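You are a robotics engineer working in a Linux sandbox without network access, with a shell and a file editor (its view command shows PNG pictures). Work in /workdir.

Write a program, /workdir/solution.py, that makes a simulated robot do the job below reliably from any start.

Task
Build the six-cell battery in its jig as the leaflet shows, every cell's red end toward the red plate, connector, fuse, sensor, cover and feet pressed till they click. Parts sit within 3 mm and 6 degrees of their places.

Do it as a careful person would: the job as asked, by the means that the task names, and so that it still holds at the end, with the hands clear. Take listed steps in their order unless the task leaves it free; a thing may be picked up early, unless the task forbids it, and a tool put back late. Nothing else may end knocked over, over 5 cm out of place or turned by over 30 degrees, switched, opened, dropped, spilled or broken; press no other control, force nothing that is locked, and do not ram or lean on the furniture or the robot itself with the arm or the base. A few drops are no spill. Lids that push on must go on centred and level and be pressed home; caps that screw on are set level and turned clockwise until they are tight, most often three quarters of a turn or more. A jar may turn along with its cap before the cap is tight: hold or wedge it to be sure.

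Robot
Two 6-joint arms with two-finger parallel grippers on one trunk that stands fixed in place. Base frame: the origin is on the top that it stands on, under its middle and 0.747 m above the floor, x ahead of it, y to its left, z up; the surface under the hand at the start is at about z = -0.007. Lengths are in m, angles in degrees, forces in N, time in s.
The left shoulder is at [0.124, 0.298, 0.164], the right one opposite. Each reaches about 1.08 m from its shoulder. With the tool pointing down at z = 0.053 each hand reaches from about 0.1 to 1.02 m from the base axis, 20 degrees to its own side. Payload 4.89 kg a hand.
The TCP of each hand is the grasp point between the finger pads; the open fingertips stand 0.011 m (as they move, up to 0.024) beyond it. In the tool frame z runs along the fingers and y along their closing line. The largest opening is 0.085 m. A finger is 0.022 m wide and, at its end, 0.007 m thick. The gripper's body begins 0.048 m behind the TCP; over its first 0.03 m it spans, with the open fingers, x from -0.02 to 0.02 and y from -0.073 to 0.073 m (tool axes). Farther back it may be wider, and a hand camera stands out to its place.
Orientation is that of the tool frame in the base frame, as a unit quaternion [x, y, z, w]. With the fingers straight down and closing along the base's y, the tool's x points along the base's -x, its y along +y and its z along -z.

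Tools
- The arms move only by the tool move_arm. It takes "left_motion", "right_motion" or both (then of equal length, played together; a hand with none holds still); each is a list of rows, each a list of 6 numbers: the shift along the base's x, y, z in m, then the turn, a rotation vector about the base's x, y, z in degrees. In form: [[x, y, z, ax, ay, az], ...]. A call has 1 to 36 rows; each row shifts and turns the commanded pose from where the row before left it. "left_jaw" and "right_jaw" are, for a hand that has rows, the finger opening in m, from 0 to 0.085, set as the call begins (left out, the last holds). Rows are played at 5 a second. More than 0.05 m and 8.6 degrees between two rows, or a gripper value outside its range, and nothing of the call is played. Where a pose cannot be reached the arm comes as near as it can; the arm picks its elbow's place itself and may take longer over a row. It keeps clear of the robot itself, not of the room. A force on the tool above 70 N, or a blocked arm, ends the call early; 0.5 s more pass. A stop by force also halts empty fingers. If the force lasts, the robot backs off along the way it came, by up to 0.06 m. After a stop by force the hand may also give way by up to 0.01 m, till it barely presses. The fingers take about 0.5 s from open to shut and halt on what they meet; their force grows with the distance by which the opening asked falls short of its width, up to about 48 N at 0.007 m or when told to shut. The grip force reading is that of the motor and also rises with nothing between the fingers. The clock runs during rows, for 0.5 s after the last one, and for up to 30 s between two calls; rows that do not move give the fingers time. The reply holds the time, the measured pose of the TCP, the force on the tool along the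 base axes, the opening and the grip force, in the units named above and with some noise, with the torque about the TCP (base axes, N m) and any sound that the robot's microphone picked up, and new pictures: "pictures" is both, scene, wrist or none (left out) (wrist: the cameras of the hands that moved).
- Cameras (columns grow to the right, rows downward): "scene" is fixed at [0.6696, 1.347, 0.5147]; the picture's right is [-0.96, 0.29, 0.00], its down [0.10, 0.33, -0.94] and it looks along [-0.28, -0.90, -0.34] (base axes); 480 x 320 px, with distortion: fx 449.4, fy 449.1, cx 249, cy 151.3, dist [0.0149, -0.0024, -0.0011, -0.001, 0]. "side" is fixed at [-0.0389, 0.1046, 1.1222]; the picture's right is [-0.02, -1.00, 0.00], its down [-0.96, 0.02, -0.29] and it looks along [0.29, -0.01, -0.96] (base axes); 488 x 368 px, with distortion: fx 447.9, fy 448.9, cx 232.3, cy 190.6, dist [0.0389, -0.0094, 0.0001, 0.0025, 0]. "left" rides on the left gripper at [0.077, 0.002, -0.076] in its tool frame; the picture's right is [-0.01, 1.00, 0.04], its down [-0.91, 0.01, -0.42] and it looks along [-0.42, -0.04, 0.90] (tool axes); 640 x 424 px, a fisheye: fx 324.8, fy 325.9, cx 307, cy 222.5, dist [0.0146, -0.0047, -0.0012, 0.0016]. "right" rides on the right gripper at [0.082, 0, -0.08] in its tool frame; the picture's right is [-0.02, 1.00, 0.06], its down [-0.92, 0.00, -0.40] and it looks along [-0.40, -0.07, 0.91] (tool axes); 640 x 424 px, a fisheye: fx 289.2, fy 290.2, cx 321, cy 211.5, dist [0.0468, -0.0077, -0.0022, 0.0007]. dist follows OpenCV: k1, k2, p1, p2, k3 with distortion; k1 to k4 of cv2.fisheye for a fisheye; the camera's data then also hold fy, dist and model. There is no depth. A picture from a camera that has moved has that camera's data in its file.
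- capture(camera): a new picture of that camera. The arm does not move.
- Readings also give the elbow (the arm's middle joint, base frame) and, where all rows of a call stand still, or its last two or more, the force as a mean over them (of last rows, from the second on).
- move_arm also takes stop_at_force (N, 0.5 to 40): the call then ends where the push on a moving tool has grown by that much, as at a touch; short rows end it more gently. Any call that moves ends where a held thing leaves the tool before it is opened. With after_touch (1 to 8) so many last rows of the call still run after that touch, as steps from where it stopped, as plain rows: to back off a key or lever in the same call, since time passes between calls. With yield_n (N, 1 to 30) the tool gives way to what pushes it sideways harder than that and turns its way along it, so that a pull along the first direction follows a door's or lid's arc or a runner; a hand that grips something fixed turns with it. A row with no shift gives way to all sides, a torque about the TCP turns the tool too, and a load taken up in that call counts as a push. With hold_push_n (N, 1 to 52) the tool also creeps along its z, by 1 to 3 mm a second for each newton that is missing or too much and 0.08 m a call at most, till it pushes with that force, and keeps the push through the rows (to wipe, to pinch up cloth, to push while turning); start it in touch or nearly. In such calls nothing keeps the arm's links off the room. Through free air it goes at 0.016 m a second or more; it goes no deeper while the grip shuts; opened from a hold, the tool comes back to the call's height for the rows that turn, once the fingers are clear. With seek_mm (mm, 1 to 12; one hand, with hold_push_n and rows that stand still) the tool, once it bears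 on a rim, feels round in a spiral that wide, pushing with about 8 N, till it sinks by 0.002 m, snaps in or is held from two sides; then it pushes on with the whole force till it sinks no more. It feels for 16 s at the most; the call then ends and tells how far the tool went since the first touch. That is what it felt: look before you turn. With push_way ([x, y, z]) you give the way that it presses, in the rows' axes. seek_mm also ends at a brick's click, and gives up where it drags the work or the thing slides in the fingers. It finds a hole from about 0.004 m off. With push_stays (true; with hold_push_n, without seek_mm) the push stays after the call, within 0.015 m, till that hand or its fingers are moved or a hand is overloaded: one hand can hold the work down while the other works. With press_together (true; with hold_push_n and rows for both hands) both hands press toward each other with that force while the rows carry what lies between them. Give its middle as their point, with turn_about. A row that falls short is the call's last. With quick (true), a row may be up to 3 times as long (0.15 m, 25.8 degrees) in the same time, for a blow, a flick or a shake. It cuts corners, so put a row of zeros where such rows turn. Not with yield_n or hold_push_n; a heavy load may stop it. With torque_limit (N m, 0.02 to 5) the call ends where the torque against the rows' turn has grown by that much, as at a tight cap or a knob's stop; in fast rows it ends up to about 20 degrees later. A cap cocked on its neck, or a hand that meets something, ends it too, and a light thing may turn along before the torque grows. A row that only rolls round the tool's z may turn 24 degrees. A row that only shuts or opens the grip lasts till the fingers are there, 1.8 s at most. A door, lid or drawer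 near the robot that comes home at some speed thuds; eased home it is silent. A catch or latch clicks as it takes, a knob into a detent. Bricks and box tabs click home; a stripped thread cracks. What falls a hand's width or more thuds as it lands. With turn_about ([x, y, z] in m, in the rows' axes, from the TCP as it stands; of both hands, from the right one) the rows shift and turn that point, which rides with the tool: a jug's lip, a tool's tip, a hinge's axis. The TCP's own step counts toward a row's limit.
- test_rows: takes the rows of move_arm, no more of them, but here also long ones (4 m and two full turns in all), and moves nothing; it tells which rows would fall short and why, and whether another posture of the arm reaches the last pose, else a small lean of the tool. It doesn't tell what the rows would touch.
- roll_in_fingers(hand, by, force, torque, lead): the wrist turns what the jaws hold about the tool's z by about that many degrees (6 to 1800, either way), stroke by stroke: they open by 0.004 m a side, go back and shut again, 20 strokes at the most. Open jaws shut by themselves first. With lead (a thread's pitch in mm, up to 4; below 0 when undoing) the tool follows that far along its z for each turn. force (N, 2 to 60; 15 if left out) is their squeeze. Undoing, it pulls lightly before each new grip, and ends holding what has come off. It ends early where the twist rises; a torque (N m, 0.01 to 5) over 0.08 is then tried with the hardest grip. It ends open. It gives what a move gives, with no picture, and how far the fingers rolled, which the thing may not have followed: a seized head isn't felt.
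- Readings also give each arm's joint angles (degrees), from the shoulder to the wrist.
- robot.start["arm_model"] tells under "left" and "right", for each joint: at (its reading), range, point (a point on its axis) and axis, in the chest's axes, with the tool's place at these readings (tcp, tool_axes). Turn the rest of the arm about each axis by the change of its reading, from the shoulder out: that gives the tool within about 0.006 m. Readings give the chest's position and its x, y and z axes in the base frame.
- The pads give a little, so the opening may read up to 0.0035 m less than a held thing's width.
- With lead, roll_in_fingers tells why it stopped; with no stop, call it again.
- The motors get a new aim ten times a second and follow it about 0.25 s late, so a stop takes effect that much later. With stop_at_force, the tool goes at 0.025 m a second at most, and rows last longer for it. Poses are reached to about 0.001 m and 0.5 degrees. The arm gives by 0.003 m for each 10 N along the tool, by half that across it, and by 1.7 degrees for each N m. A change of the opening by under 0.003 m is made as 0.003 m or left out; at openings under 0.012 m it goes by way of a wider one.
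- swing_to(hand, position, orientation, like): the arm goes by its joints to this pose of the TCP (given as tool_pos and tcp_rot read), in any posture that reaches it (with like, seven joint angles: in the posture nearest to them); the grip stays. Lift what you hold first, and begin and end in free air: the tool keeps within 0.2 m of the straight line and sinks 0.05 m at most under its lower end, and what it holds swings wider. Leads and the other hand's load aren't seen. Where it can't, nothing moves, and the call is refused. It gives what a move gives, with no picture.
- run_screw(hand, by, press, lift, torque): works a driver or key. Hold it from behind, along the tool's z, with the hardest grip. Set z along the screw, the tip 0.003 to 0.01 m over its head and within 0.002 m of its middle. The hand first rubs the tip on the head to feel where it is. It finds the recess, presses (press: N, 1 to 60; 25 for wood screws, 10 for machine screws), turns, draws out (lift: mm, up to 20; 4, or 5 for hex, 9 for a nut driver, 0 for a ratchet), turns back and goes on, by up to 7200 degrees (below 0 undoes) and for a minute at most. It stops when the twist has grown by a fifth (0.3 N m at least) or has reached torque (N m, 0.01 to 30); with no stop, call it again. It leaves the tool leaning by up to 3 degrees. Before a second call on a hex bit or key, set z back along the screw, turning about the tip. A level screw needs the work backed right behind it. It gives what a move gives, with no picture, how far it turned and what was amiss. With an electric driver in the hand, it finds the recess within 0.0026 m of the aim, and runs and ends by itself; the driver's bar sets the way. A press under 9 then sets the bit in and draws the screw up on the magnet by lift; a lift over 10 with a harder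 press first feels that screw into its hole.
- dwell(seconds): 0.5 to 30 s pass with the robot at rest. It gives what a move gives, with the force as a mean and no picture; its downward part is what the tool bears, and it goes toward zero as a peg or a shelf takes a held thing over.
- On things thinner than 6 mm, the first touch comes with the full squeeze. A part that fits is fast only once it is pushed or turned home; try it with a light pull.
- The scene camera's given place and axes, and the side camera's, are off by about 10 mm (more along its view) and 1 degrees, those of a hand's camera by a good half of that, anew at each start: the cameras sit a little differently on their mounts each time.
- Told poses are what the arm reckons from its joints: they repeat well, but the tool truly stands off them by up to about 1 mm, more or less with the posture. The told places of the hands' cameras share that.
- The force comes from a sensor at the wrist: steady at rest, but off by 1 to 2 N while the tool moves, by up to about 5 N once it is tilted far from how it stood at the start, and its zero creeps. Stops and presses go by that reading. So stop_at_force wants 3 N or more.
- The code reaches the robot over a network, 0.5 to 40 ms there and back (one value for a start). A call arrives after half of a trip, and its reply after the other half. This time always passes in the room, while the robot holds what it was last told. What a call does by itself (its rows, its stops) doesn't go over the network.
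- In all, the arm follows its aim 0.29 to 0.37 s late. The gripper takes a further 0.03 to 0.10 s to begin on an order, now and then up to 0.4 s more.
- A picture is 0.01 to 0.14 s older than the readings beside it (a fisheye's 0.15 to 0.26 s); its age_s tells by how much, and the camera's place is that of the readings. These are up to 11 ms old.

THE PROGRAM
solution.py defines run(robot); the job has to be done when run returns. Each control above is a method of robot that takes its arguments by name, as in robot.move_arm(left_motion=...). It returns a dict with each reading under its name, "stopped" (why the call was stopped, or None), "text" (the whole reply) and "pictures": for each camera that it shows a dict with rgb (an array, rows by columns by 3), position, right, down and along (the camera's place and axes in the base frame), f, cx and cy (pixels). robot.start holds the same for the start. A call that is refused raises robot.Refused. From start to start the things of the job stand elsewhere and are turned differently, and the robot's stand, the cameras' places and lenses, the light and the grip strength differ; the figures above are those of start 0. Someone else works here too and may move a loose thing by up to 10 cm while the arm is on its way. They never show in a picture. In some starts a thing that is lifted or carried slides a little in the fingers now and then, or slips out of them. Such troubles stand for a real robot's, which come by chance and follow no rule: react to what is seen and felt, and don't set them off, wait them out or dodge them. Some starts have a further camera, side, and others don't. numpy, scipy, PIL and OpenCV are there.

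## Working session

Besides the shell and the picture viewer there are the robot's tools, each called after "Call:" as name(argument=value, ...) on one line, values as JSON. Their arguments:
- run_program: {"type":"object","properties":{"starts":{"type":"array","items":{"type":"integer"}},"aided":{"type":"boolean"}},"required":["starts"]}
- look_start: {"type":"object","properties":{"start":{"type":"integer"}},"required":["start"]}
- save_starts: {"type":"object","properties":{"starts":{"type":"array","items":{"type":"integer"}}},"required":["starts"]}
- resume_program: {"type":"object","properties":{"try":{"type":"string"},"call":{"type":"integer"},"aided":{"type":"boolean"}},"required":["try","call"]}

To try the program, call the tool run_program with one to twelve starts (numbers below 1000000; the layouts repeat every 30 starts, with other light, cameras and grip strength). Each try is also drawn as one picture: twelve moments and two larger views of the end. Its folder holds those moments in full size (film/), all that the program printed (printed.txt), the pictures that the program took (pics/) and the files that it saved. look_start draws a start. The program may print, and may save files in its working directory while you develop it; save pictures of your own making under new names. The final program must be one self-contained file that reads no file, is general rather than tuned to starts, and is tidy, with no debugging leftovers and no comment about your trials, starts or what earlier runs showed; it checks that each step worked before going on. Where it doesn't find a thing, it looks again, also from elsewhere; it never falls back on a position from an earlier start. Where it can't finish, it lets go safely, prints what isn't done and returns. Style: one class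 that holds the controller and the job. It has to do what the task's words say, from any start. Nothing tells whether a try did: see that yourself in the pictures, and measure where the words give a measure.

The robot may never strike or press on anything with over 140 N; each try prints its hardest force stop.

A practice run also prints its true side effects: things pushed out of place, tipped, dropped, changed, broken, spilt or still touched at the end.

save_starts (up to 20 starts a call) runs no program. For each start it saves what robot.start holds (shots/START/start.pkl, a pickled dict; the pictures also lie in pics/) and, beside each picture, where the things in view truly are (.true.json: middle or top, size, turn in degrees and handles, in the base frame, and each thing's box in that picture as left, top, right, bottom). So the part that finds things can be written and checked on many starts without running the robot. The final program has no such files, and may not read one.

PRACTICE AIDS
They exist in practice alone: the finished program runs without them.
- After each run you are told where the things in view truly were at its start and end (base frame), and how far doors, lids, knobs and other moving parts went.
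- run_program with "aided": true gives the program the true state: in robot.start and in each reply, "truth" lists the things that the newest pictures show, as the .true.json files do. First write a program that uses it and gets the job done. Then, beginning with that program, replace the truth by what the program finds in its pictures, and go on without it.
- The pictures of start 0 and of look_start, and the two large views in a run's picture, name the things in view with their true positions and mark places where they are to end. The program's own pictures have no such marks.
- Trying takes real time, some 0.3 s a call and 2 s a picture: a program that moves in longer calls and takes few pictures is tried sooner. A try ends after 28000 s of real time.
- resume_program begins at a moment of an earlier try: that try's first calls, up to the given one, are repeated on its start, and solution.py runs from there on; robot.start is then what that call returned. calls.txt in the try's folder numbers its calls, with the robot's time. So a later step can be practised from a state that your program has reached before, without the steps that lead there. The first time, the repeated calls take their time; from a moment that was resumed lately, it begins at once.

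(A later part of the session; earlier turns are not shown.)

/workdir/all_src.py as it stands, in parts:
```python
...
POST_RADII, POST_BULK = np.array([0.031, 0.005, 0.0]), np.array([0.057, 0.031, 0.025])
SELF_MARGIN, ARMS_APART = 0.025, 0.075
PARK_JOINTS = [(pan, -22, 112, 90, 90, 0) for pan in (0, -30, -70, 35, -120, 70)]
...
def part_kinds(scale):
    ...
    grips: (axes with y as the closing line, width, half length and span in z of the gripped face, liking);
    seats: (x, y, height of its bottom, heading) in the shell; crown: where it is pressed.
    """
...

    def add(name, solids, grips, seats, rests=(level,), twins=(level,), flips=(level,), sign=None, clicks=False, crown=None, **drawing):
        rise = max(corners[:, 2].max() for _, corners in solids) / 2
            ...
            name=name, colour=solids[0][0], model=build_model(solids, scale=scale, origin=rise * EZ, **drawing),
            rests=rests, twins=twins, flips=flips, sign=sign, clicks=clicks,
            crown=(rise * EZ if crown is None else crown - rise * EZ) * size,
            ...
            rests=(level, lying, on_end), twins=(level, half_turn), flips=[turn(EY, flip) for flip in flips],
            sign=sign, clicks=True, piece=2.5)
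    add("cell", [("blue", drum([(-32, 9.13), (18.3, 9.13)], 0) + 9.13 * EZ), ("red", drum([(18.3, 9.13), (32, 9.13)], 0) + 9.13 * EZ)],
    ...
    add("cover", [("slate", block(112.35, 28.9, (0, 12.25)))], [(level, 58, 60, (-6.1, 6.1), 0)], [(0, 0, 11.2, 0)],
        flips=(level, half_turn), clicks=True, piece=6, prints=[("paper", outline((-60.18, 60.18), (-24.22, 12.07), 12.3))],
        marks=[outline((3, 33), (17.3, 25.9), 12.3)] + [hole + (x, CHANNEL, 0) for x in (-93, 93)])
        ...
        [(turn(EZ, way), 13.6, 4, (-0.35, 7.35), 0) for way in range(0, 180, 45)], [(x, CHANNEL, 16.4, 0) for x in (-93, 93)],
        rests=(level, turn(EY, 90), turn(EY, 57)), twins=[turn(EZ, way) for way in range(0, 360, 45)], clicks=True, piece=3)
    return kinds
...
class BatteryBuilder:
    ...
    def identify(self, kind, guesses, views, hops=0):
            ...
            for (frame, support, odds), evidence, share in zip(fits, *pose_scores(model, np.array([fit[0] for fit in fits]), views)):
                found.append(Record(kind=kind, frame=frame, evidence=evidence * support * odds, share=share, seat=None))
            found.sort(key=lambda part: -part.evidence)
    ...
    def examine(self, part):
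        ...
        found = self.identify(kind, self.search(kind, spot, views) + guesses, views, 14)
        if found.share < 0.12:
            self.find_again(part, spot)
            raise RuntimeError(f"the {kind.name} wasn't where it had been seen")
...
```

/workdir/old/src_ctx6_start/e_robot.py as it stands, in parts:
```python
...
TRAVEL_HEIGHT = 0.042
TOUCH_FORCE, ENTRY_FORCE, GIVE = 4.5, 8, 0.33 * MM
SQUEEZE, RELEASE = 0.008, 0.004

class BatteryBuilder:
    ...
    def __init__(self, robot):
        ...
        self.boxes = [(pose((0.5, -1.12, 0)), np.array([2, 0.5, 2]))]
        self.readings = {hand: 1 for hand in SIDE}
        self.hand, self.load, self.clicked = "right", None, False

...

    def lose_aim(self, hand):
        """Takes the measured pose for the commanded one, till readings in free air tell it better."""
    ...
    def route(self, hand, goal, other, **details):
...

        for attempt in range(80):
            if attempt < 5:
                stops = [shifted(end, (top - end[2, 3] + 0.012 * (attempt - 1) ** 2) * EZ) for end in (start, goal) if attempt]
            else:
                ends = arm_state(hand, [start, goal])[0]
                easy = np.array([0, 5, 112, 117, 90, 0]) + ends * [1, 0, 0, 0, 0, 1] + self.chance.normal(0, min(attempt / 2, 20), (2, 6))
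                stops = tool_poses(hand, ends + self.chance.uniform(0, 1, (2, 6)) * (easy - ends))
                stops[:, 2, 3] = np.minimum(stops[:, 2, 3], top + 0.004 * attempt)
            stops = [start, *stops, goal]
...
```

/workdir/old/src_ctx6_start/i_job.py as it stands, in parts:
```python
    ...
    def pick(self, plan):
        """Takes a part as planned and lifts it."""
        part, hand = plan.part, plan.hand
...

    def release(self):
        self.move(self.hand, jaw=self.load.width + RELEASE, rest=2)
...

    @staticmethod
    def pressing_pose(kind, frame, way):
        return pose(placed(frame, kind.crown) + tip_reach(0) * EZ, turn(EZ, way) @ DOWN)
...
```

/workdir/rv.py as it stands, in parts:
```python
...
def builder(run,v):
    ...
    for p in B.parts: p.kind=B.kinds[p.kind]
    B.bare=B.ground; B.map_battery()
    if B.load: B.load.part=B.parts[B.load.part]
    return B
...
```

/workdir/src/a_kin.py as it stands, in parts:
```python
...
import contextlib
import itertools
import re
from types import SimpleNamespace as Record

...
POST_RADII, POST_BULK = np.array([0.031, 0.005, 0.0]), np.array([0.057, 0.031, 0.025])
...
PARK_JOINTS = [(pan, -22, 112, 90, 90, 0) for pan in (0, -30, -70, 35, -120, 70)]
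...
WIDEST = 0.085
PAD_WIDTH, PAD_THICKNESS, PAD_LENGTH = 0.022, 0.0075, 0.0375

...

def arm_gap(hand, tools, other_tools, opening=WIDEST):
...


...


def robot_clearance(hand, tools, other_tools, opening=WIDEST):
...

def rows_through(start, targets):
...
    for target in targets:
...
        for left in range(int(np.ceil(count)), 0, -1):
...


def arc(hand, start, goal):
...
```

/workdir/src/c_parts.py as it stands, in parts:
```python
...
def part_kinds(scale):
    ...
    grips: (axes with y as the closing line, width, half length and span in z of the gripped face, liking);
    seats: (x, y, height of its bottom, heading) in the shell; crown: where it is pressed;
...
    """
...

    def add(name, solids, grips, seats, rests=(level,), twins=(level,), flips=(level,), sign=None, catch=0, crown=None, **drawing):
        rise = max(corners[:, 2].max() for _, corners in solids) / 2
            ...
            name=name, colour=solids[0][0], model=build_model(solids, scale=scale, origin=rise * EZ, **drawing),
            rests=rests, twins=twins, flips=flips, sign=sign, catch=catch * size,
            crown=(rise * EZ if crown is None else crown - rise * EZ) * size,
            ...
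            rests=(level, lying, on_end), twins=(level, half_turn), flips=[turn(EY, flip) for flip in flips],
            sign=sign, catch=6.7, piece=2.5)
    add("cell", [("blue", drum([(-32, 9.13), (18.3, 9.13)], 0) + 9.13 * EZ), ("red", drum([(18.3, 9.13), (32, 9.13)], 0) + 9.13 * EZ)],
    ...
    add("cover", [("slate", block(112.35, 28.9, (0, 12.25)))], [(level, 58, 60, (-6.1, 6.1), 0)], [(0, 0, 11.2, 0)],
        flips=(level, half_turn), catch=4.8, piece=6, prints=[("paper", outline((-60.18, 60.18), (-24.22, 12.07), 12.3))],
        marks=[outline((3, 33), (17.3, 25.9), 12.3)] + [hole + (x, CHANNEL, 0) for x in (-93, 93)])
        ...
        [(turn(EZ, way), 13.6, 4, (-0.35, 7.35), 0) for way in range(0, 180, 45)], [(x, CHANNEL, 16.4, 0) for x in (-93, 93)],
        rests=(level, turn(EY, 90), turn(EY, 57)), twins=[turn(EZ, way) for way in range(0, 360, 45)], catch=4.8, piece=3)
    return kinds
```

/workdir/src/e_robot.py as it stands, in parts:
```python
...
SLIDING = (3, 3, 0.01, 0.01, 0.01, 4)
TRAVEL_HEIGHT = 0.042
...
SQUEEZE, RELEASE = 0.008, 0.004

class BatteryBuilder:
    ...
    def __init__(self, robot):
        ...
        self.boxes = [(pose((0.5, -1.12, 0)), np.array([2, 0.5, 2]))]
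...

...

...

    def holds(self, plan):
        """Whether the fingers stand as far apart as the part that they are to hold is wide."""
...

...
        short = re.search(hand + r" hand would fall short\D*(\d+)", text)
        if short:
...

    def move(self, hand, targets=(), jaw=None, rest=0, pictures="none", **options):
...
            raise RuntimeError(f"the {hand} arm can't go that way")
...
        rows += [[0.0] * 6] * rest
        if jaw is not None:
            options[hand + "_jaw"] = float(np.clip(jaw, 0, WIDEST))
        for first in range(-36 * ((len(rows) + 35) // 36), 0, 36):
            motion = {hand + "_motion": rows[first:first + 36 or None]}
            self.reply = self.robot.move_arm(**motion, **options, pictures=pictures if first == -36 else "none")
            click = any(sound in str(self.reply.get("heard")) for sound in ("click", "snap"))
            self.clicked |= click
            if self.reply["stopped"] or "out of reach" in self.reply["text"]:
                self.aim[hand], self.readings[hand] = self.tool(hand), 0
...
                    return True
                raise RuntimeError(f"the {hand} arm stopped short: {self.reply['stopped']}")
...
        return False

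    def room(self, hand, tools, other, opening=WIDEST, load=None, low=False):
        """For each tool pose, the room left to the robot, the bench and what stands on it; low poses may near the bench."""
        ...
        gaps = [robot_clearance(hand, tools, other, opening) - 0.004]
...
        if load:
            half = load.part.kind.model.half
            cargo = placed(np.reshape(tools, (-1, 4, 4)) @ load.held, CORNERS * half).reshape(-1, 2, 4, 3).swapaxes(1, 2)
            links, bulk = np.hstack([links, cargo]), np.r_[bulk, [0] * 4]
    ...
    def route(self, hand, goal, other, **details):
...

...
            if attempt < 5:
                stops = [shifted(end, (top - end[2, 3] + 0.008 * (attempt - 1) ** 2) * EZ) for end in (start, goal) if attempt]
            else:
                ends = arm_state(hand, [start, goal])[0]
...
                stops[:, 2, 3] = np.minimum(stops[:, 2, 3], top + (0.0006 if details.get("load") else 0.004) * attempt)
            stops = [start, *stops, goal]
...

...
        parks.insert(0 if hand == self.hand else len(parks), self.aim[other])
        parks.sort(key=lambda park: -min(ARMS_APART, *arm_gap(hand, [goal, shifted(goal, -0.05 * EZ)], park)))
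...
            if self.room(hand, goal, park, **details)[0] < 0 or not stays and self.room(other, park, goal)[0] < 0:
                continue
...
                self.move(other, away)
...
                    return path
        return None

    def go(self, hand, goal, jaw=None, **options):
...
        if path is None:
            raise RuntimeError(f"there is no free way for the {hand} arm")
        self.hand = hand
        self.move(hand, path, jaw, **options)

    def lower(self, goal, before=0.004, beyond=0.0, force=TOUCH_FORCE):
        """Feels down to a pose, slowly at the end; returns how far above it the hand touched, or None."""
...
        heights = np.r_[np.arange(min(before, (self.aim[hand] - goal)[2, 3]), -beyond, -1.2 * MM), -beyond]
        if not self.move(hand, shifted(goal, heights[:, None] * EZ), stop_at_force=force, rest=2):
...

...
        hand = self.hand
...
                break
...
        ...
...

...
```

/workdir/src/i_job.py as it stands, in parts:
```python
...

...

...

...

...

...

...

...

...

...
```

```bash
cd /workdir && python - <<'P'
from ed import *
# ---- A: refusals
sub("import itertools\nfrom types","import itertools\nimport re\nfrom types")
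put('''
def rows_through(start, targets):
    """The rows, rounded as the robot rounds them, that lead through poses; and the poses before and after each."""
    rows, poses = [], [start]
    for target in targets:
        count = max(np.linalg.norm((target - poses[-1])[:3, 3]) / 0.045, np.linalg.norm(turn_between(poses[-1], target)) / 8, 1)
        for left in range(int(np.ceil(count)), 0, -1):
            step = (step_between(poses[-1], target) / left).round(1)
            rows.append((step * ROW_UNITS).tolist())
            poses.append(nudged(poses[-1], step))
    return rows, np.array(poses)
''')
sub("WIDEST = 0.085\n","ROW_UNITS = np.array([MM, MM, MM, 1, 1, 1])\nWIDEST = 0.085\n")
sub("SELF_MARGIN, ARMS_APART = 0.025, 0.075","SELF_MARGIN, ARMS_APART = 0.025, 0.065")
put('''
def arm_gap(hand, tools, other_tools, opening=WIDEST):
    radii = LINK_RADII + 0.015 * np.isin(np.arange(12), (1, 2, 3))
    return link_gaps(arm_state(hand, tools, opening)[1][:, 2:], radii[2:], arm_state(OTHER[hand], other_tools)[1], radii).min((1, 2))


def posture_gap(hand, tools, other_tools):
    """How far apart, in degrees of the big joints, an arm's postures for tool poses are."""
    return np.abs((arm_state(hand, tools)[0][:, None] - arm_state(hand, other_tools)[0]) * (1, 1, 1, 0.4, 0.4, 0.15)).max(-1)
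''')
put('''
    def passable(self, hand, targets):
        """Asks the robot whether a hand can go through poses, and notes where it can't."""
        poses = rows_through(self.aim[hand], targets)[1]
        poses = poses[np.linspace(0, len(poses) - 1, min(len(poses), 37)).round().astype(int)]
        rows = [(step_between(first, second) * ROW_UNITS).tolist() for first, second in zip(poses, poses[1:])]
        text = self.robot.test_rows(**{hand + "_motion": rows})["text"] if rows else ""
        short = re.search(hand + r" hand would fall short\\D*(\\d+)", text)
        if short:
            self.refused[hand].append((poses[int(short[1])], self.aim[OTHER[hand]], "other arm" in text))
        return not short

    def move(self, hand, targets=(), jaw=None, rest=0, pictures="none", **options):
        """Moves a hand straight through poses; tells whether a touch that was asked for, or a click, ended the move."""
        if not self.passable(hand, targets):
            raise RuntimeError(f"the {hand} arm can't go that way")
        rows, poses = rows_through(self.aim[hand], targets)
        rows += [[0.0] * 6] * rest
        if jaw is not None:
            options[hand + "_jaw"] = float(np.clip(jaw, 0, WIDEST))
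        for first in range(-36 * ((len(rows) + 35) // 36), 0, 36):
            motion = {hand + "_motion": rows[first:first + 36 or None]}
            self.reply = self.robot.move_arm(**motion, **options, pictures=pictures if first == -36 else "none")
            click = any(sound in str(self.reply.get("heard")) for sound in ("click", "snap"))
            self.clicked |= click
            if self.reply["stopped"] or "out of reach" in self.reply["text"]:
                self.aim[hand], self.readings[hand] = self.tool(hand), 0
                if (click or "stop_at_force" in options) and self.reply["stopped"] and (not self.load or self.holds(self.load)):
                    return True
                raise RuntimeError(f"the {hand} arm stopped short: {self.reply['stopped']}")
        self.aim[hand] = poses[-1]
        return False
''','move')
import re
s=open('src/e_robot.py').read()
a=s.index("    def lose_aim("); b=s.index("    def room(")
open('src/e_robot.py','w').write(s[:a]+s[b:])
sub("        self.readings = {hand: 1 for hand in SIDE}\n","        self.readings, self.refused = {hand: 1 for hand in SIDE}, {hand: [] for hand in SIDE}\n")
sub('''        if load:
            half = load.part.kind.model.half
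''','''        if self.refused[hand]:
            own, others, crowded = map(np.array, zip(*self.refused[hand]))
            apart = np.maximum(posture_gap(hand, tools, own), 0.5 * crowded * posture_gap(OTHER[hand], other, others))
            gaps.append((apart.min(1) - 3) * MM)
        if load:
            half = load.part.kind.model.half
''')
sub('''                easy = np.array([0, 5, 112, 117, 90, 0]) + ends * [1, 0, 0, 0, 0, 1] + self.chance.normal(0, min(attempt / 2, 20), (2, 6))
                stops = tool_poses(hand, ends + self.chance.uniform(0, 1, (2, 6)) * (easy - ends))
''','''                lure = ends[::-1] if attempt % 3 == 0 else np.array([0, 5, 112, 117, 90, 0]) + ends * [1, 0, 0, 0, 0, 1]
                lure = lure + self.chance.normal(0, min(attempt / 2, 20), (2, 6))
                stops = tool_poses(hand, ends + self.chance.uniform(0, 1, (2, 6)) * (lure - ends))
''')
sub("        for attempt in range(80):\n            if attempt < 5:","        for attempt in range(110):\n            if attempt < 5:")
sub("top + 0.004 * attempt)","top + (0.0006 if details.get(\"load\") else 0.004) * attempt)")
sub("0.012 * (attempt - 1) ** 2) * EZ)","0.008 * (attempt - 1) ** 2) * EZ)")
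put('''
    def clear_way(self, hand, goal, opening):
        """A path to a pose, once the other arm has been parked out of its way; or None."""
        other, busy = OTHER[hand], self.load and self.load.hand != hand
        details = {"opening": opening, "load": None if busy else self.load}
        parks = [] if busy else list(self.parks[other])
        parks.insert(0 if hand == self.hand else len(parks), self.aim[other])
        parks.sort(key=lambda park: -min(ARMS_APART, *arm_gap(hand, [goal, shifted(goal, -0.05 * EZ)], park)))
        for park, _ in itertools.product(parks, range(2)):
            stays = posture_gap(other, park, self.aim[other]) < 0.5
            if self.room(hand, goal, park, **details)[0] < 0 or not stays and self.room(other, park, goal)[0] < 0:
                continue
            away = [] if stays else self.route(other, park, self.aim[hand])
            path = None if away is None else self.route(hand, goal, park, **details)
            if path is not None and self.passable(other, away):
                self.move(other, away)
                if self.passable(hand, path):
                    return path
        return None

    def go(self, hand, goal, jaw=None, **options):
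        """Takes a hand through free air to a pose; if it is in the other arm's way, it first draws back."""
        opening = self.opening(hand) if jaw is None else jaw
        path = self.clear_way(hand, goal, opening)
        if path is None and not self.load and self.best_room(hand, goal[None], opening=opening)[0] > 0:
            back = self.clear_way(hand, self.parks[hand][1], opening)
            if back is not None:
                self.move(hand, back)
                path = self.clear_way(hand, goal, opening)
        if path is None:
            raise RuntimeError(f"there is no free way for the {hand} arm")
        self.hand = hand
        self.move(hand, path, jaw, **options)
''','go')
# ---- F/G: inserting and pressing
sub('''        hand = self.hand
        heights = np.r_[''','''        hand, self.idle = self.hand, self.force()
        heights = np.r_[''')
sub('''    def holds(self, plan):''','''    def force(self):
        return np.array(self.reply[self.hand + "_contact_force"])

    def holds(self, plan):''')
sub('''    def rise(self, height, **options):''','''    def bear_down(self, goal, limit, floor):
        """From a touch, pushes straight down over a pose till a click, a force or a height above it; returns the height reached."""
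        hand = self.hand
        for count in range(30):
            miss, force = step_between(self.tool(hand), goal), self.force() - self.idle
            if self.clicked or force[2] > limit or -miss[2] * MM < floor:
                break
            rocking = (-1) ** count * (force[2] > 45) * goal[:3, 1]
            step = np.r_[np.clip(0.6 * miss[:2] + 0.1 * force[:2], -0.8, 0.8), -2.4 if force[2] < 20 else -1.6, 0.6 * miss[3:] + rocking]
            self.move(hand, nudged(self.aim[hand], np.outer((1 / 3, 2 / 3, 1), step)))
        self.move(hand, [self.tool(hand)])
        return -miss[2] * MM

    def rise(self, height, **options):''')
put('''
    def feel_in(self, place, clear, mouth, beyond):
        """Lowers the held part toward its place, and beside it for as long as it lands on a rim.

        Returns the place over which it went deepest, and whether it has entered there.
        """
        hand, touches = self.hand, []
        spots = shifted(place, PECKS @ place[:3, :2].T * (MM, MM, 0))
        for count in range(len(spots) + 1):
            spot = spots[count if count < len(spots) else np.argmin(touches + 0.2 * MM * np.linalg.norm(PECKS, axis=1))]
            above = shifted(spot, (max([clear] + touches) + 0.003) * EZ)
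            self.move(hand, [shifted(self.aim[hand], max((above - self.aim[hand])[2, 3], 0) * EZ), above], rest=1)
            touch = self.lower(spot, clear + MM, beyond, ENTRY_FORCE)
            if touch is None or self.clicked or touch < max([mouth] + [each - 0.0045 for each in touches if each < clear + 0.005]):
                return spot, True
            touches.append(touch)
        return spot, touch < np.median(touches) - MM

    def insert(self):
        """Puts the held part into its seat."""
        load, hand = self.load, self.hand
        kind, relief = load.part.kind, widened(self.relief(load.part), 1)
        entry = -headroom(widened(relief, 4), load.goal, np.vstack([kind.model.corners, kind.model.middles]))
        self.go(hand, self.hovering(load.goal @ inverse(load.held), 0.015))
        self.clicked = False
        for _ in range(2):
            self.move(hand, [shifted(load.goal @ inverse(load.held), (entry + 0.008) * EZ)])
            view = self.picture()
            self.sight_load(view)
            error = self.sight_jig(view)
            load.goal = error @ self.seat_pose(kind, load.seat) @ load.twin
            place = load.goal @ inverse(load.held)
            spare = headroom(relief, inverse(error) @ place, gripper_points(load.width, load.width + RELEASE)) - MM
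            drop = max(-spare, 0)
            place, entered = self.feel_in(shifted(place, drop * EZ), entry - drop, max(kind.catch - drop, 0.0024), np.clip(spare, 0, 0.006))
            if entered:
                return self.push_home(shifted(place, -drop * EZ), -spare - MM / 2, error)
            self.rise(entry + 0.008 - drop - (self.aim[hand] - place)[2, 3])
        raise RuntimeError(f"the {kind.name} didn't go into its seat")

    def push_home(self, place, floor, error):
        """Pushes on the held part, which has entered its seat, lets go of it, and presses it if it hasn't clicked.

        From here on it is never pulled back, as it might take the shell with it.
        """
        load, self.load = self.load, None
        part, kind = load.part, load.part.kind
        part.frame = self.seat_pose(kind, load.seat)
        self.bear_down(place, *((HARDEST_PUSH, max(floor, -0.006)) if kind.catch else (LIGHT_PUSH, max(floor, 0) + MM)))
        self.move(self.hand, jaw=load.width + RELEASE, rest=2)
        self.rise(0.03)
        self.press(part, load.seat, error)
''','insert')
put('''
    def press(self, part, seat, error):
        """Feels whether a part is down in its seat, and presses it with the shut fingers till it is or till it clicks."""
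        hand, kind = self.hand, part.kind
        frame, proud = self.seat_pose(kind, seat), 0
        if not (kind.catch and self.clicked):
            tops = self.pressing_poses(hand, part, frame, [heading(self.aim[hand][:3, 1]) - 90])
            if not tops:
                raise RuntimeError(f"the {hand} hand can't press the {kind.name}")
            top = error @ tops[0]
            self.move(hand, [shifted(top, 0.024 * EZ)], 0, rest=2)
            proud, part.presses = self.lower(top, 0.009, 0.004), part.presses + 1
            if proud is not None and (-0.0025 if kind.catch else MM) < proud < 0.011:
                proud = self.bear_down(top, *((HARDEST_PUSH, -0.003) if kind.catch else (2 * LIGHT_PUSH, MM)))
            self.rise(0.012)
        if proud is not None and abs(proud) < 0.0025 and (self.clicked or not kind.catch):
            part.frame, part.seat = frame, seat
            self.map_battery()
        self.move(hand, [self.hovering(self.aim[hand], 0.015)])
        if part.seat is None:
            raise RuntimeError(f"the {kind.name} isn't home in its seat")
''')
sub("    @staticmethod\n    def pressing_pose(","    def pressing_pose(")
put('''
    def pressing_poses(self, hand, part, frame, headings):
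        """Poses, the most upright first, in which a hand's shut fingers bear on a seated part and on nothing else."""
        tools, crown = [], placed(frame, part.kind.crown)
        for (lean, roll), way, shift in itertools.product(((0, 0), (12, 0), (-12, 0), (0, 12), (0, -12), (22, 0), (-22, 0)), headings, (0, 4, -4)):
            axes = turn(EZ, way) @ turn(EY, lean) @ turn(EX, roll) @ DOWN
            corner = np.r_[-np.sign(axes[2, :2].round(2)) * (PAD_WIDTH / 2, PAD_THICKNESS), tip_reach(0)]
            tools.append(pose(crown - axes @ corner + axes[:, 0] * (MM, MM, 0) * shift, axes))
        tools = np.array(tools)
        free = headroom(widened(self.relief(part), 2), tools, gripper_points(0)) > -MM / 2
        return list(tools[free & (self.ease(hand, tools, 0) > -1)])
''','pressing_pose')
put('''
    def press_in_place(self, part, seat):
        """Presses home a part that lies in a seat without being held."""
        self.clicked = False
        for hand in (self.hand, OTHER[self.hand]):
            frame = self.seat_pose(part.kind, seat)
            for top in self.pressing_poses(hand, part, frame, heading(frame[:3, 0]) + np.array([0, 180, 90, -90]))[:1]:
                return self.press(part, seat, self.sight_jig(self.picture(self.hovering(top, 0.015), hand, 0.06)))
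        raise RuntimeError(f"no hand reaches the {part.kind.name}")
''')
put('''
    def recover(self):
        """Draws the hand up, puts back what it still holds, and looks for what has slipped out."""
        hand, load = self.hand, self.load
        if load and not self.holds(load):
            self.load, load.part.frame = None, self.settled(load.part.kind.model, self.aim[hand] @ load.held)
        with contextlib.suppress(RuntimeError):
            if not self.load:
                self.move(hand, jaw=self.opening(hand) + 0.006, rest=1)
            self.move(hand, [shifted(self.aim[hand], 0.015 * EZ), self.hovering(self.aim[hand], 0.015)])
        if self.load:
            self.put_back()
        elif load and (load.seat is None or np.linalg.norm((load.part.frame - load.goal)[:2, 3]) > 0.01):
            with contextlib.suppress(RuntimeError):
                self.find_again(load.part, load.part.frame[:3, 3])

    def put_back(self):
        """Puts the held part down where it was taken, else on a free spot, else right below the hand."""
        hand, load = self.hand, self.load
        model, carried = load.part.kind.model, self.aim[hand] @ load.held
        spare = pose(np.array(self.free_spots(load.part, self.relief(load.part))), self.levelled(load.part.kind, carried)[:3, :3])
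        for goal in [load.part.frame] * all(part is not load.part for part in self.in_the_way()) + list(self.settled(model, spare)):
            with contextlib.suppress(RuntimeError):
                if self.load and self.holds(load):
                    self.set_down(goal)
        if self.load:
            load.part.frame = self.settled(model, self.aim[hand] @ load.held)
            with contextlib.suppress(RuntimeError):
                self.lower(load.part.frame @ inverse(load.held))
            self.load = None
            with contextlib.suppress(RuntimeError):
                self.move(hand, jaw=load.width + RELEASE, rest=2)
                self.rise(0.05)
''')
sub('''        self.move(hand, [self.hovering(self.aim[hand], 0.015)])

    def sight_load''','''
    def sight_load''')
sub('"""Takes a part as planned and lifts it."""','"""Takes hold of a part as planned."""')
s=open('src/i_job.py').read()
a=s.index("    def release("); b=s.index("    def set_down(")
open('src/i_job.py','w').write(s[:a]+s[b:])
put('''
    def set_down(self, goal):
        """Puts the held part down on the bench at a pose."""
        hand, load = self.hand, self.load
        self.sight_load(self.picture(self.hovering(goal @ inverse(load.held), 0.015)))
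        hover, touch = self.aim[hand], self.lower(goal @ inverse(load.held), 0.005, 0.004)
        if touch is not None and touch > 0.006:
            self.move(hand, [hover])
            raise RuntimeError(f"something lies where the {load.part.kind.name} was to go")
        self.load, load.part.frame, load.part.presses = None, goal, 0
        self.move(hand, jaw=load.width + RELEASE, rest=2)
        self.move(hand, [self.hovering(self.aim[hand])], load.opening)
''')
put('''
    def advance(self, part, stages=(0, 1, 2)):
        """Makes one move with a loose part, or with a neighbour that hems it in."""
        kind = part.kind
        self.examine(part)
        seat = self.seat_under(part) if 0 in stages else None
        if seat is not None and not part.presses and not kind.sign:
            return self.press_in_place(part, seat)
        plan = self.plan(part, part.frame, stages)
        if not plan:
            neighbours = [other for other in self.loose_within(part.frame, kind.model.half + 0.025) if other is not part]
            if seat is not None:
                return self.press_in_place(part, seat)
            if not neighbours or 0 not in stages:
                raise RuntimeError(f"there is no way to take the {kind.name}")
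            return self.advance(neighbours[self.chance.integers(len(neighbours))], (1, 2))
        self.failed.append((plan.hand, part.frame @ plan.grasp))
        self.pick(plan)
        place = plan.goal @ inverse(self.load.held)
        if seat is not None and seat == plan.seat and kind.catch > (part.frame - plan.goal)[2, 3] > -kind.catch:
            self.clicked, self.idle = False, self.force()
            return self.push_home(place, -0.003, pose())
        self.move(self.hand, [shifted(self.aim[self.hand], 0.015 * EZ), self.hovering(self.aim[self.hand], 0.015)])
        if plan.taker:
            self.hand_over()
        if plan.seat is None:
            self.set_down(plan.goal)
        else:
            self.insert()
        self.failed.pop()
''')
sub("evidence=evidence * support * odds, share=share, seat=None)","evidence=evidence * support * odds, share=share, seat=None, presses=0)")
sub("        if found.share < 0.12:\n","        if found.share < (0.12 if part.presses or self.seat_under(found) is None else 0.02):\n")
sub("TOUCH_FORCE, ENTRY_FORCE, GIVE = 4.5, 8, 0.33 * MM\n","""TOUCH_FORCE, ENTRY_FORCE, LIGHT_PUSH, HARDEST_PUSH = 4.5, 8, 12, 58
PECKS = np.array([(0, 0), (1.4, 0), (-1.4, 0), (0, 1.2), (0, -1.2), (2.8, 0), (-2.8, 0), (1.5, 1.3), (-1.5, -1.3), (1.5, -1.3), (-1.5, 1.3)])
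""")
sub('self.hand, self.load, self.clicked = "right", None, False','self.hand, self.load, self.clicked, self.idle = "right", None, False, np.zeros(3)')
sub("sign=None, clicks=False, crown=None","sign=None, catch=0, crown=None")
sub("sign=sign, clicks=clicks,","sign=sign, catch=catch * size,")
sub("sign=sign, clicks=True, piece=2.5","sign=sign, catch=6.7, piece=2.5")
sub("flips=(level, half_turn), clicks=True, piece=6","flips=(level, half_turn), catch=4.8, piece=6")
sub("range(0, 360, 45)], clicks=True, piece=3","range(0, 360, 45)], catch=4.8, piece=3")
sub("crown: where it is pressed.","crown: where it is pressed;\n    catch: the height over its seat from which a part that clicks has to be pushed.")
sub('''            elif stage == 0:
                seat = self.free_seats(kind)[0]
''','''            elif stage == 0:
                seat = self.seat_under(altered(part, frame=frame)) or self.free_seats(kind)[0]
''')
P
grep -n "clicks\b\|lose_aim\|self.release\|GIVE\|seek" src/*.py | grep -v '"""'
```

```text
src/c_parts.py:71:    catch: the height over its seat from which a part that clicks has to be pushed.
```

```bash
cd /workdir && python - <<'P'
from ed import *
sub('''        if proud is not None and abs(proud) < 0.0025 and (self.clicked or not kind.catch):
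''','''        silent = kind.catch and not self.clicked
        if proud is not None and abs(proud) < (0.0012 * (part.presses > 1) if silent else 0.0025):
            if silent:
                print(f"The {kind.name} is pressed right down, but no click was heard.")
''')
P
cat t_plan.py; ls runs/015_start48/state_* runs/015_start51/state_* | sed 's/.*state_//;s/.pkl//' | tr '\n' ' '; ./lg.sh 015_start51 480 520 -q | cut -c1-150; ./lg.sh 015_start48 750 765 -q | cut -c1-150
```

```text
from t_find import *
def show(p): return 'NONE' if not p else '%s seat %s w %.0f/%.0f tilt %.0f>%.0f tip %s m %.2f'%((p.hand[0],p.seat,p.width*1000,p.opening*1000)+tuple(np.degrees(np.arccos(-np.clip((x@p.grasp)[2,2],-1,1))) for x in (p.part.frame,p.goal))+((placed(p.grasp,tip_reach(p.width)*EZ)*1000).round(),getattr(p,'merit',0)))
if __name__=='__main__':
  for s in map(int,sys.argv[1:]):
    B,w,vs,T=setup(s); B.take_stock(w)
    for p in B.in_the_way():
        t0=time.time(); m=B.plan(p,p.frame,(1,2)); print(s,'clear',p.kind.name,show(m),'%.1fs'%(time.time()-t0)); p.frame=m.goal
    for n in sum(STEPS,()):
        for p in [p for p in B.parts if p.kind.name==n]:
            out=[]; t0=time.time()
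            for k in range(4):
                m=B.plan(p,p.frame); out.append(show(m))
                if not m or m.seat is not None: break
                p.frame=m.goal
            p.seat=B.free_seats(p.kind)[0]; p.frame=B.seat_pose(p.kind,p.seat) if n!='shell' else shifted(B.jig,p.kind.model.half[2]*EZ); (len(out)>1 or 'tilt 0>0' not in out[0] and ' w 6' not in out[0] or 'NONE' in out) and print(s,n,' -> '.join(out),'%.1fs'%(time.time()-t0))
111 144 177 199 225 248 268 290 326 361 394 418 440 476 502 540 564 58 605 613 648 666 680 692 706 720 734 748 755 762 769 776 78 783 790 797 804 811 818 825 832 839 846 853 860 867 874 881 888 895 902 909 916 923 930 937 944 124 160 193 209 247 281 303 351 373 395 436 462 484 491 498 505 512 519 526 533 540 547 554 561 568 575 58 582 589 91 481 lower 0.8 err [0.1 0.2 0.8]
484 == sensor [187.1 82.6 1.3] wall 863
488 examined up [-0 -0 -1] est-true [-0.5 -0.2 -0.7] yaw 2 tilt 0
488 !! sensor: there is no way to take the sensor
491 == sensor [186.5 81.8 1.3] wall 873
495 examined up [-0 0 -1] est-true [-0.4 -0.5 -0.7] yaw -178 tilt 0
495 !! sensor: there is no way to take the sensor
498 == sensor [186.6 81.5 1.3] wall 881
502 examined up [-0 0 -1] est-true [-0.5 -0.5 -0.7] yaw -177 tilt 0
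502 !! sensor: there is no way to take the sensor
505 == sensor [186.5 81.5 1.3] wall 890
509 examined up [0 0 -1] est-true [-0.5 -0.4 -0.7] yaw -178 tilt 0
509 !! sensor: there is no way to take the sensor
512 == sensor [186.5 81.6 1.3] wall 899
516 examined up [0 -0 -1] est-true [-0.4 -0.6 -0.7] yaw 0 tilt 0
516 !! sensor: there is no way to take the sensor
519 == sensor [186.6 81.4 1.3] wall 908
752 examined up [0 -0 1] est-true [-0.5 -0.6 -0.2] yaw -0 tilt 33
752 !! cell: there is no way to take the cell
755 == cell [158.5 -371.6 3.8] wall 1177
759 examined up [0 0 1] est-true [-0.2 -0.6 -0.2] yaw -0 tilt 33
759 !! cell: there is no way to take the cell
762 == cell [158.8 -371.6 3.8] wall 1186
```

```bash
cd /workdir && python - <<'P'
s=open('rv.py').read()
s=s.replace("    B.bare=B.ground; B.map_battery()\n","    B.bare=B.ground; B.map_battery(); vars(B).setdefault('refused',{h:[] for h in SIDE})\n    for p in B.parts: vars(p).setdefault('presses',0)\n")
s+='''def state(run,n): return builder(run,pickle.load(open(rdir(run)+'/state_%d.pkl'%n,'rb')))
def near(B,name,xy): return min([p for p in B.parts if name in p.kind.name],key=lambda p:np.linalg.norm(p.frame[:2,3]*1000-xy))
def show(p): return 'NONE' if not p else '%s seat %s w %.0f/%.0f tilt %.0f>%.0f tip %s m %.2f'%((p.hand[0],p.seat,p.width*1000,p.opening*1000)+tuple(np.degrees(np.arccos(-np.clip((x@p.grasp)[2,2],-1,1))) for x in (p.part.frame,p.goal))+((placed(p.grasp,tip_reach(p.width)*EZ)*1000).round(),getattr(p,'merit',0)))
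'''
open('rv.py','w').write(s)
P
python - <<'P'
from rv import *
for run,n,name,xy in (('015_start51',491,'sensor',(186,81)),('015_start48',755,'cell',(158,-371))):
    B=state(run,n); p=near(B,name,xy); r=B.relief(p); R=widened(r,2),widened(r,5); t0=time.time()
    print(name,heading(p.frame[:3,0]),[(h,len(i),round(o,3)) for h,i,m,o in B.picks(p.kind,p.frame,R)],show(B.plan(p,p.frame)),time.time()-t0)
    if name=='cell':
        g=p.kind.grasps; T=p.frame@g.frames
        for w in np.unique(g.widths):
            i=np.flatnonzero((g.widths==w)&(T[:,2,2]<-.44)); hr=headroom(R[0],T[i],gripper_points(w,w+.006)); print('w',w,'free',(hr>.0006).sum(),len(i),'best hr',hr.max())
            for h in SIDE:
                a=B.best_room(h,T[i],opening=w+.006,low=True); b=B.best_room(h,B.hovering(T[i],.015),opening=w+.006); ok=hr>.0006
                print(h,a.max(),np.minimum(a,b).max(),np.minimum(a,b)[ok].max() if ok.any() else '')
P
python vw.py 015_start48 752 -a
```

```text
sensor -177.5093851405892 [('left', 827, np.float64(0.02)), ('right', 537, np.float64(0.02)), ('left', 827, np.float64(0.014)), ('right', 537, np.float64(0.014)), ('left', 385, np.float64(0.023)), ('right', 562, np.float64(0.023)), ('left', 385, np.float64(0.017)), ('right', 562, np.float64(0.017))] NONE 1.2649586200714111
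cell -30.07863883919162 [('left', 0, np.float64(0.03)), ('right', 12, np.float64(0.03)), ('left', 0, np.float64(0.024)), ('right', 21, np.float64(0.024)), ('left', 0, np.float64(0.075)), ('right', 0, np.float64(0.075)), ('left', 0, np.float64(0.069)), ('right', 0, np.float64(0.069))] NONE 2.4310152530670166
w 0.01767911667242321 free 1626 4050 best hr 0.004994578656129282
left 0.015804050307695505 -0.013885941041755879 -0.016664354605258936
right 0.01820819654660474 0.01820819654660474 0.012399108404081618
w 0.06313970240151147 free 992 2802 best hr 0.00754274126456414
left 0.00404130092913969 0.00404130092913969 0.0013784952372741764
right 0.00404130092913969 0.00404130092913969 -0.002676849104712848
```

View /workdir/v/x.png

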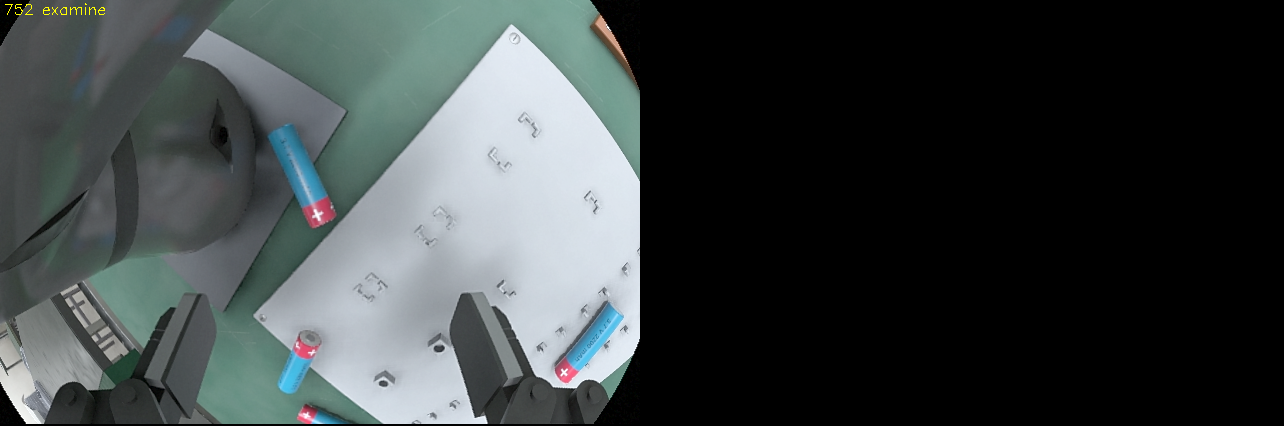

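```bash
cd /workdir && python - <<'P'
from ed import *
sub("(-0.9 if seat is not None and kind.model.half[0] < 0.1 else -0.68))","(STEEPEST if seat is None else -0.9 if kind.model.half[0] < 0.1 else -0.68))")
sub("(tools[:, 2, 2] < -0.44) &","(tools[:, 2, 2] < STEEPEST) &")
sub("TRAVEL_HEIGHT = 0.042\n","TRAVEL_HEIGHT, STEEPEST = 0.042, -0.44\n")
P
python - <<'P'
from dev import *
R=[]
for s in range(30):
    T=truth(s); T=T.values() if isinstance(T,dict) else T
    for t in T:
        if any(w in t['name'] for w in ('cell','plate','board','conn','fuse','sens','shell','cover','foot')):
            c=np.array(t['centre'][:2]); R.append((min(np.linalg.norm(c-BASE[h][:2]) for h in SIDE),np.linalg.norm(c),c[0],abs(c[1]),s,t['name'].split()[-1]))
for k,n in enumerate(('base','post','x')): print(n,[(r[4],r[5],round(float(r[k])*1000)) for r in sorted(R,key=lambda r:r[k])[:9]])
print(max(r[2] for r in R),max(r[3] for r in R))
P
cat > t_stress.py <<'P'
"""random awkward places: plan chains"""
from rv import *
seed=int(sys.argv[1]); rng=np.random.default_rng(seed); run,n=(('015_start51',124),('015_start44',220),('015_start33',0),('015_start34',0))[seed%4]
fs=sorted(int(f.split('_')[-1][:-4]) for f in glob.glob(rdir(run)+'/state_*')); B=next(b for b in (state(run,k) for k in fs) if b.fitted('shell'))
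shell=B.fitted('shell'); bad=0; t0=time.time(); N=int(os.environ.get('K',40)); names=os.environ.get('N','cell,link plate,board,connector,fuse,sensor,foot').split(','); L=[]
for it in range(N):
    k=B.kinds[names[it%len(names)]]
    while True:
        w=rng.integers(4); r=rng.uniform(.1,.2) if w<2 else rng.uniform(.075,.15) if w==2 else rng.uniform(.2,.5); a=rng.uniform(-90,90)
        c=(BASE[('left','right')[w]]*[1,1,0] if w<2 else 0)+turn(EZ,a)@EX*r; ri=rng.integers(len(k.rests)); fl=k.flips[rng.integers(len(k.flips))] if os.environ.get('F') else np.eye(3)
        F=B.settled(k.model,pose(c,turn(EZ,rng.uniform(0,360))@k.rests[ri]@fl)); P=placed(F,k.model.corners)
        if np.ptp(under(B.ground,placed(F,1.2*k.model.points)))<.001 and min(np.linalg.norm(P[:,:2]-BASE[h][:2],axis=1).min() for h in SIDE)>.085 and np.linalg.norm(P[:,:2],axis=1).min()>.06 and F[2,3]<B.level+.025: break
    p=Record(kind=k,frame=F,seat=None,presses=0); B.parts=shell+[p]; out=[]
    for step in range(5):
        m=B.plan(p,p.frame); out.append(show(m))
        if not m or m.seat is not None: break
        p.frame=m.goal
    L.append(len(out))
    if not m or m.seat is None: bad+=1; print(seed,k.name,'LRPF'[w],'r%.0f a%.0f'%(r*1000,a),'yaw %.0f'%(wrapped(heading(F[:3,0])-a)%180),'up',F[2,:3].round().astype(int),len(out))
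print(99,seed,'scale %.2f'%B.scale,bad,'/',N,np.bincount(L),'%.0fs'%(time.time()-t0))
P
K=56 ./par.sh t_stress.py 0 1
```

```text
base [(4, 'cell', 97), (10, 'cell', 117), (18, 'fuse', 122), (23, 'plate', 122), (18, 'cell', 122), (12, 'fuse', 123), (12, 'cover', 126), (21, 'cell', 133), (27, 'fuse', 136)]
post [(3, 'fuse', 80), (18, 'plate', 94), (27, 'cell', 109), (29, 'cell', 112), (9, 'cell', 113), (20, 'cell', 126), (1, 'connector', 133), (29, 'connector', 135), (28, 'cell', 136)]
x [(24, 'plate', -3), (17, 'plate', 17), (9, 'cell', 31), (1, 'plate', 33), (29, 'board', 36), (19, 'sensor', 39), (10, 'plate', 48), (22, 'cell', 54), (9, 'cell', 61)]
0.68 0.704
0 board L r115 a-9 yaw 92 up [0 1 0] 1
0 connector L r103 a39 yaw 146 up [0 1 0] 1
0 sensor R r107 a-28 yaw 3 up [-1  0  0] 1
0 link plate R r132 a38 yaw 128 up [0 1 0] 1
1 cell R r195 a-64 yaw 46 up [0 0 1] 1
1 board R r113 a-17 yaw 112 up [0 1 0] 1
1 foot R r184 a-39 yaw 117 up [-1  0  1] 1
1 sensor L r116 a-22 yaw 91 up [-1  0  0] 1
1 foot R r118 a-19 yaw 113 up [-1  0  0] 1
1 cell R r144 a-52 yaw 18 up [0 0 1] 1
1 board R r176 a-85 yaw 66 up [0 0 1] 1
1 connector R r148 a-67 yaw 147 up [0 1 0] 1
1 foot R r125 a-76 yaw 63 up [-1  0  1] 1
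1 fuse R r105 a-59 yaw 72 up [-1  0  0] 1
99 0 scale 0.95 4 / 56 [ 0 34 15  7] 99s
99 1 scale 1.08 10 / 56 [ 0 33 14  9] 121s
```

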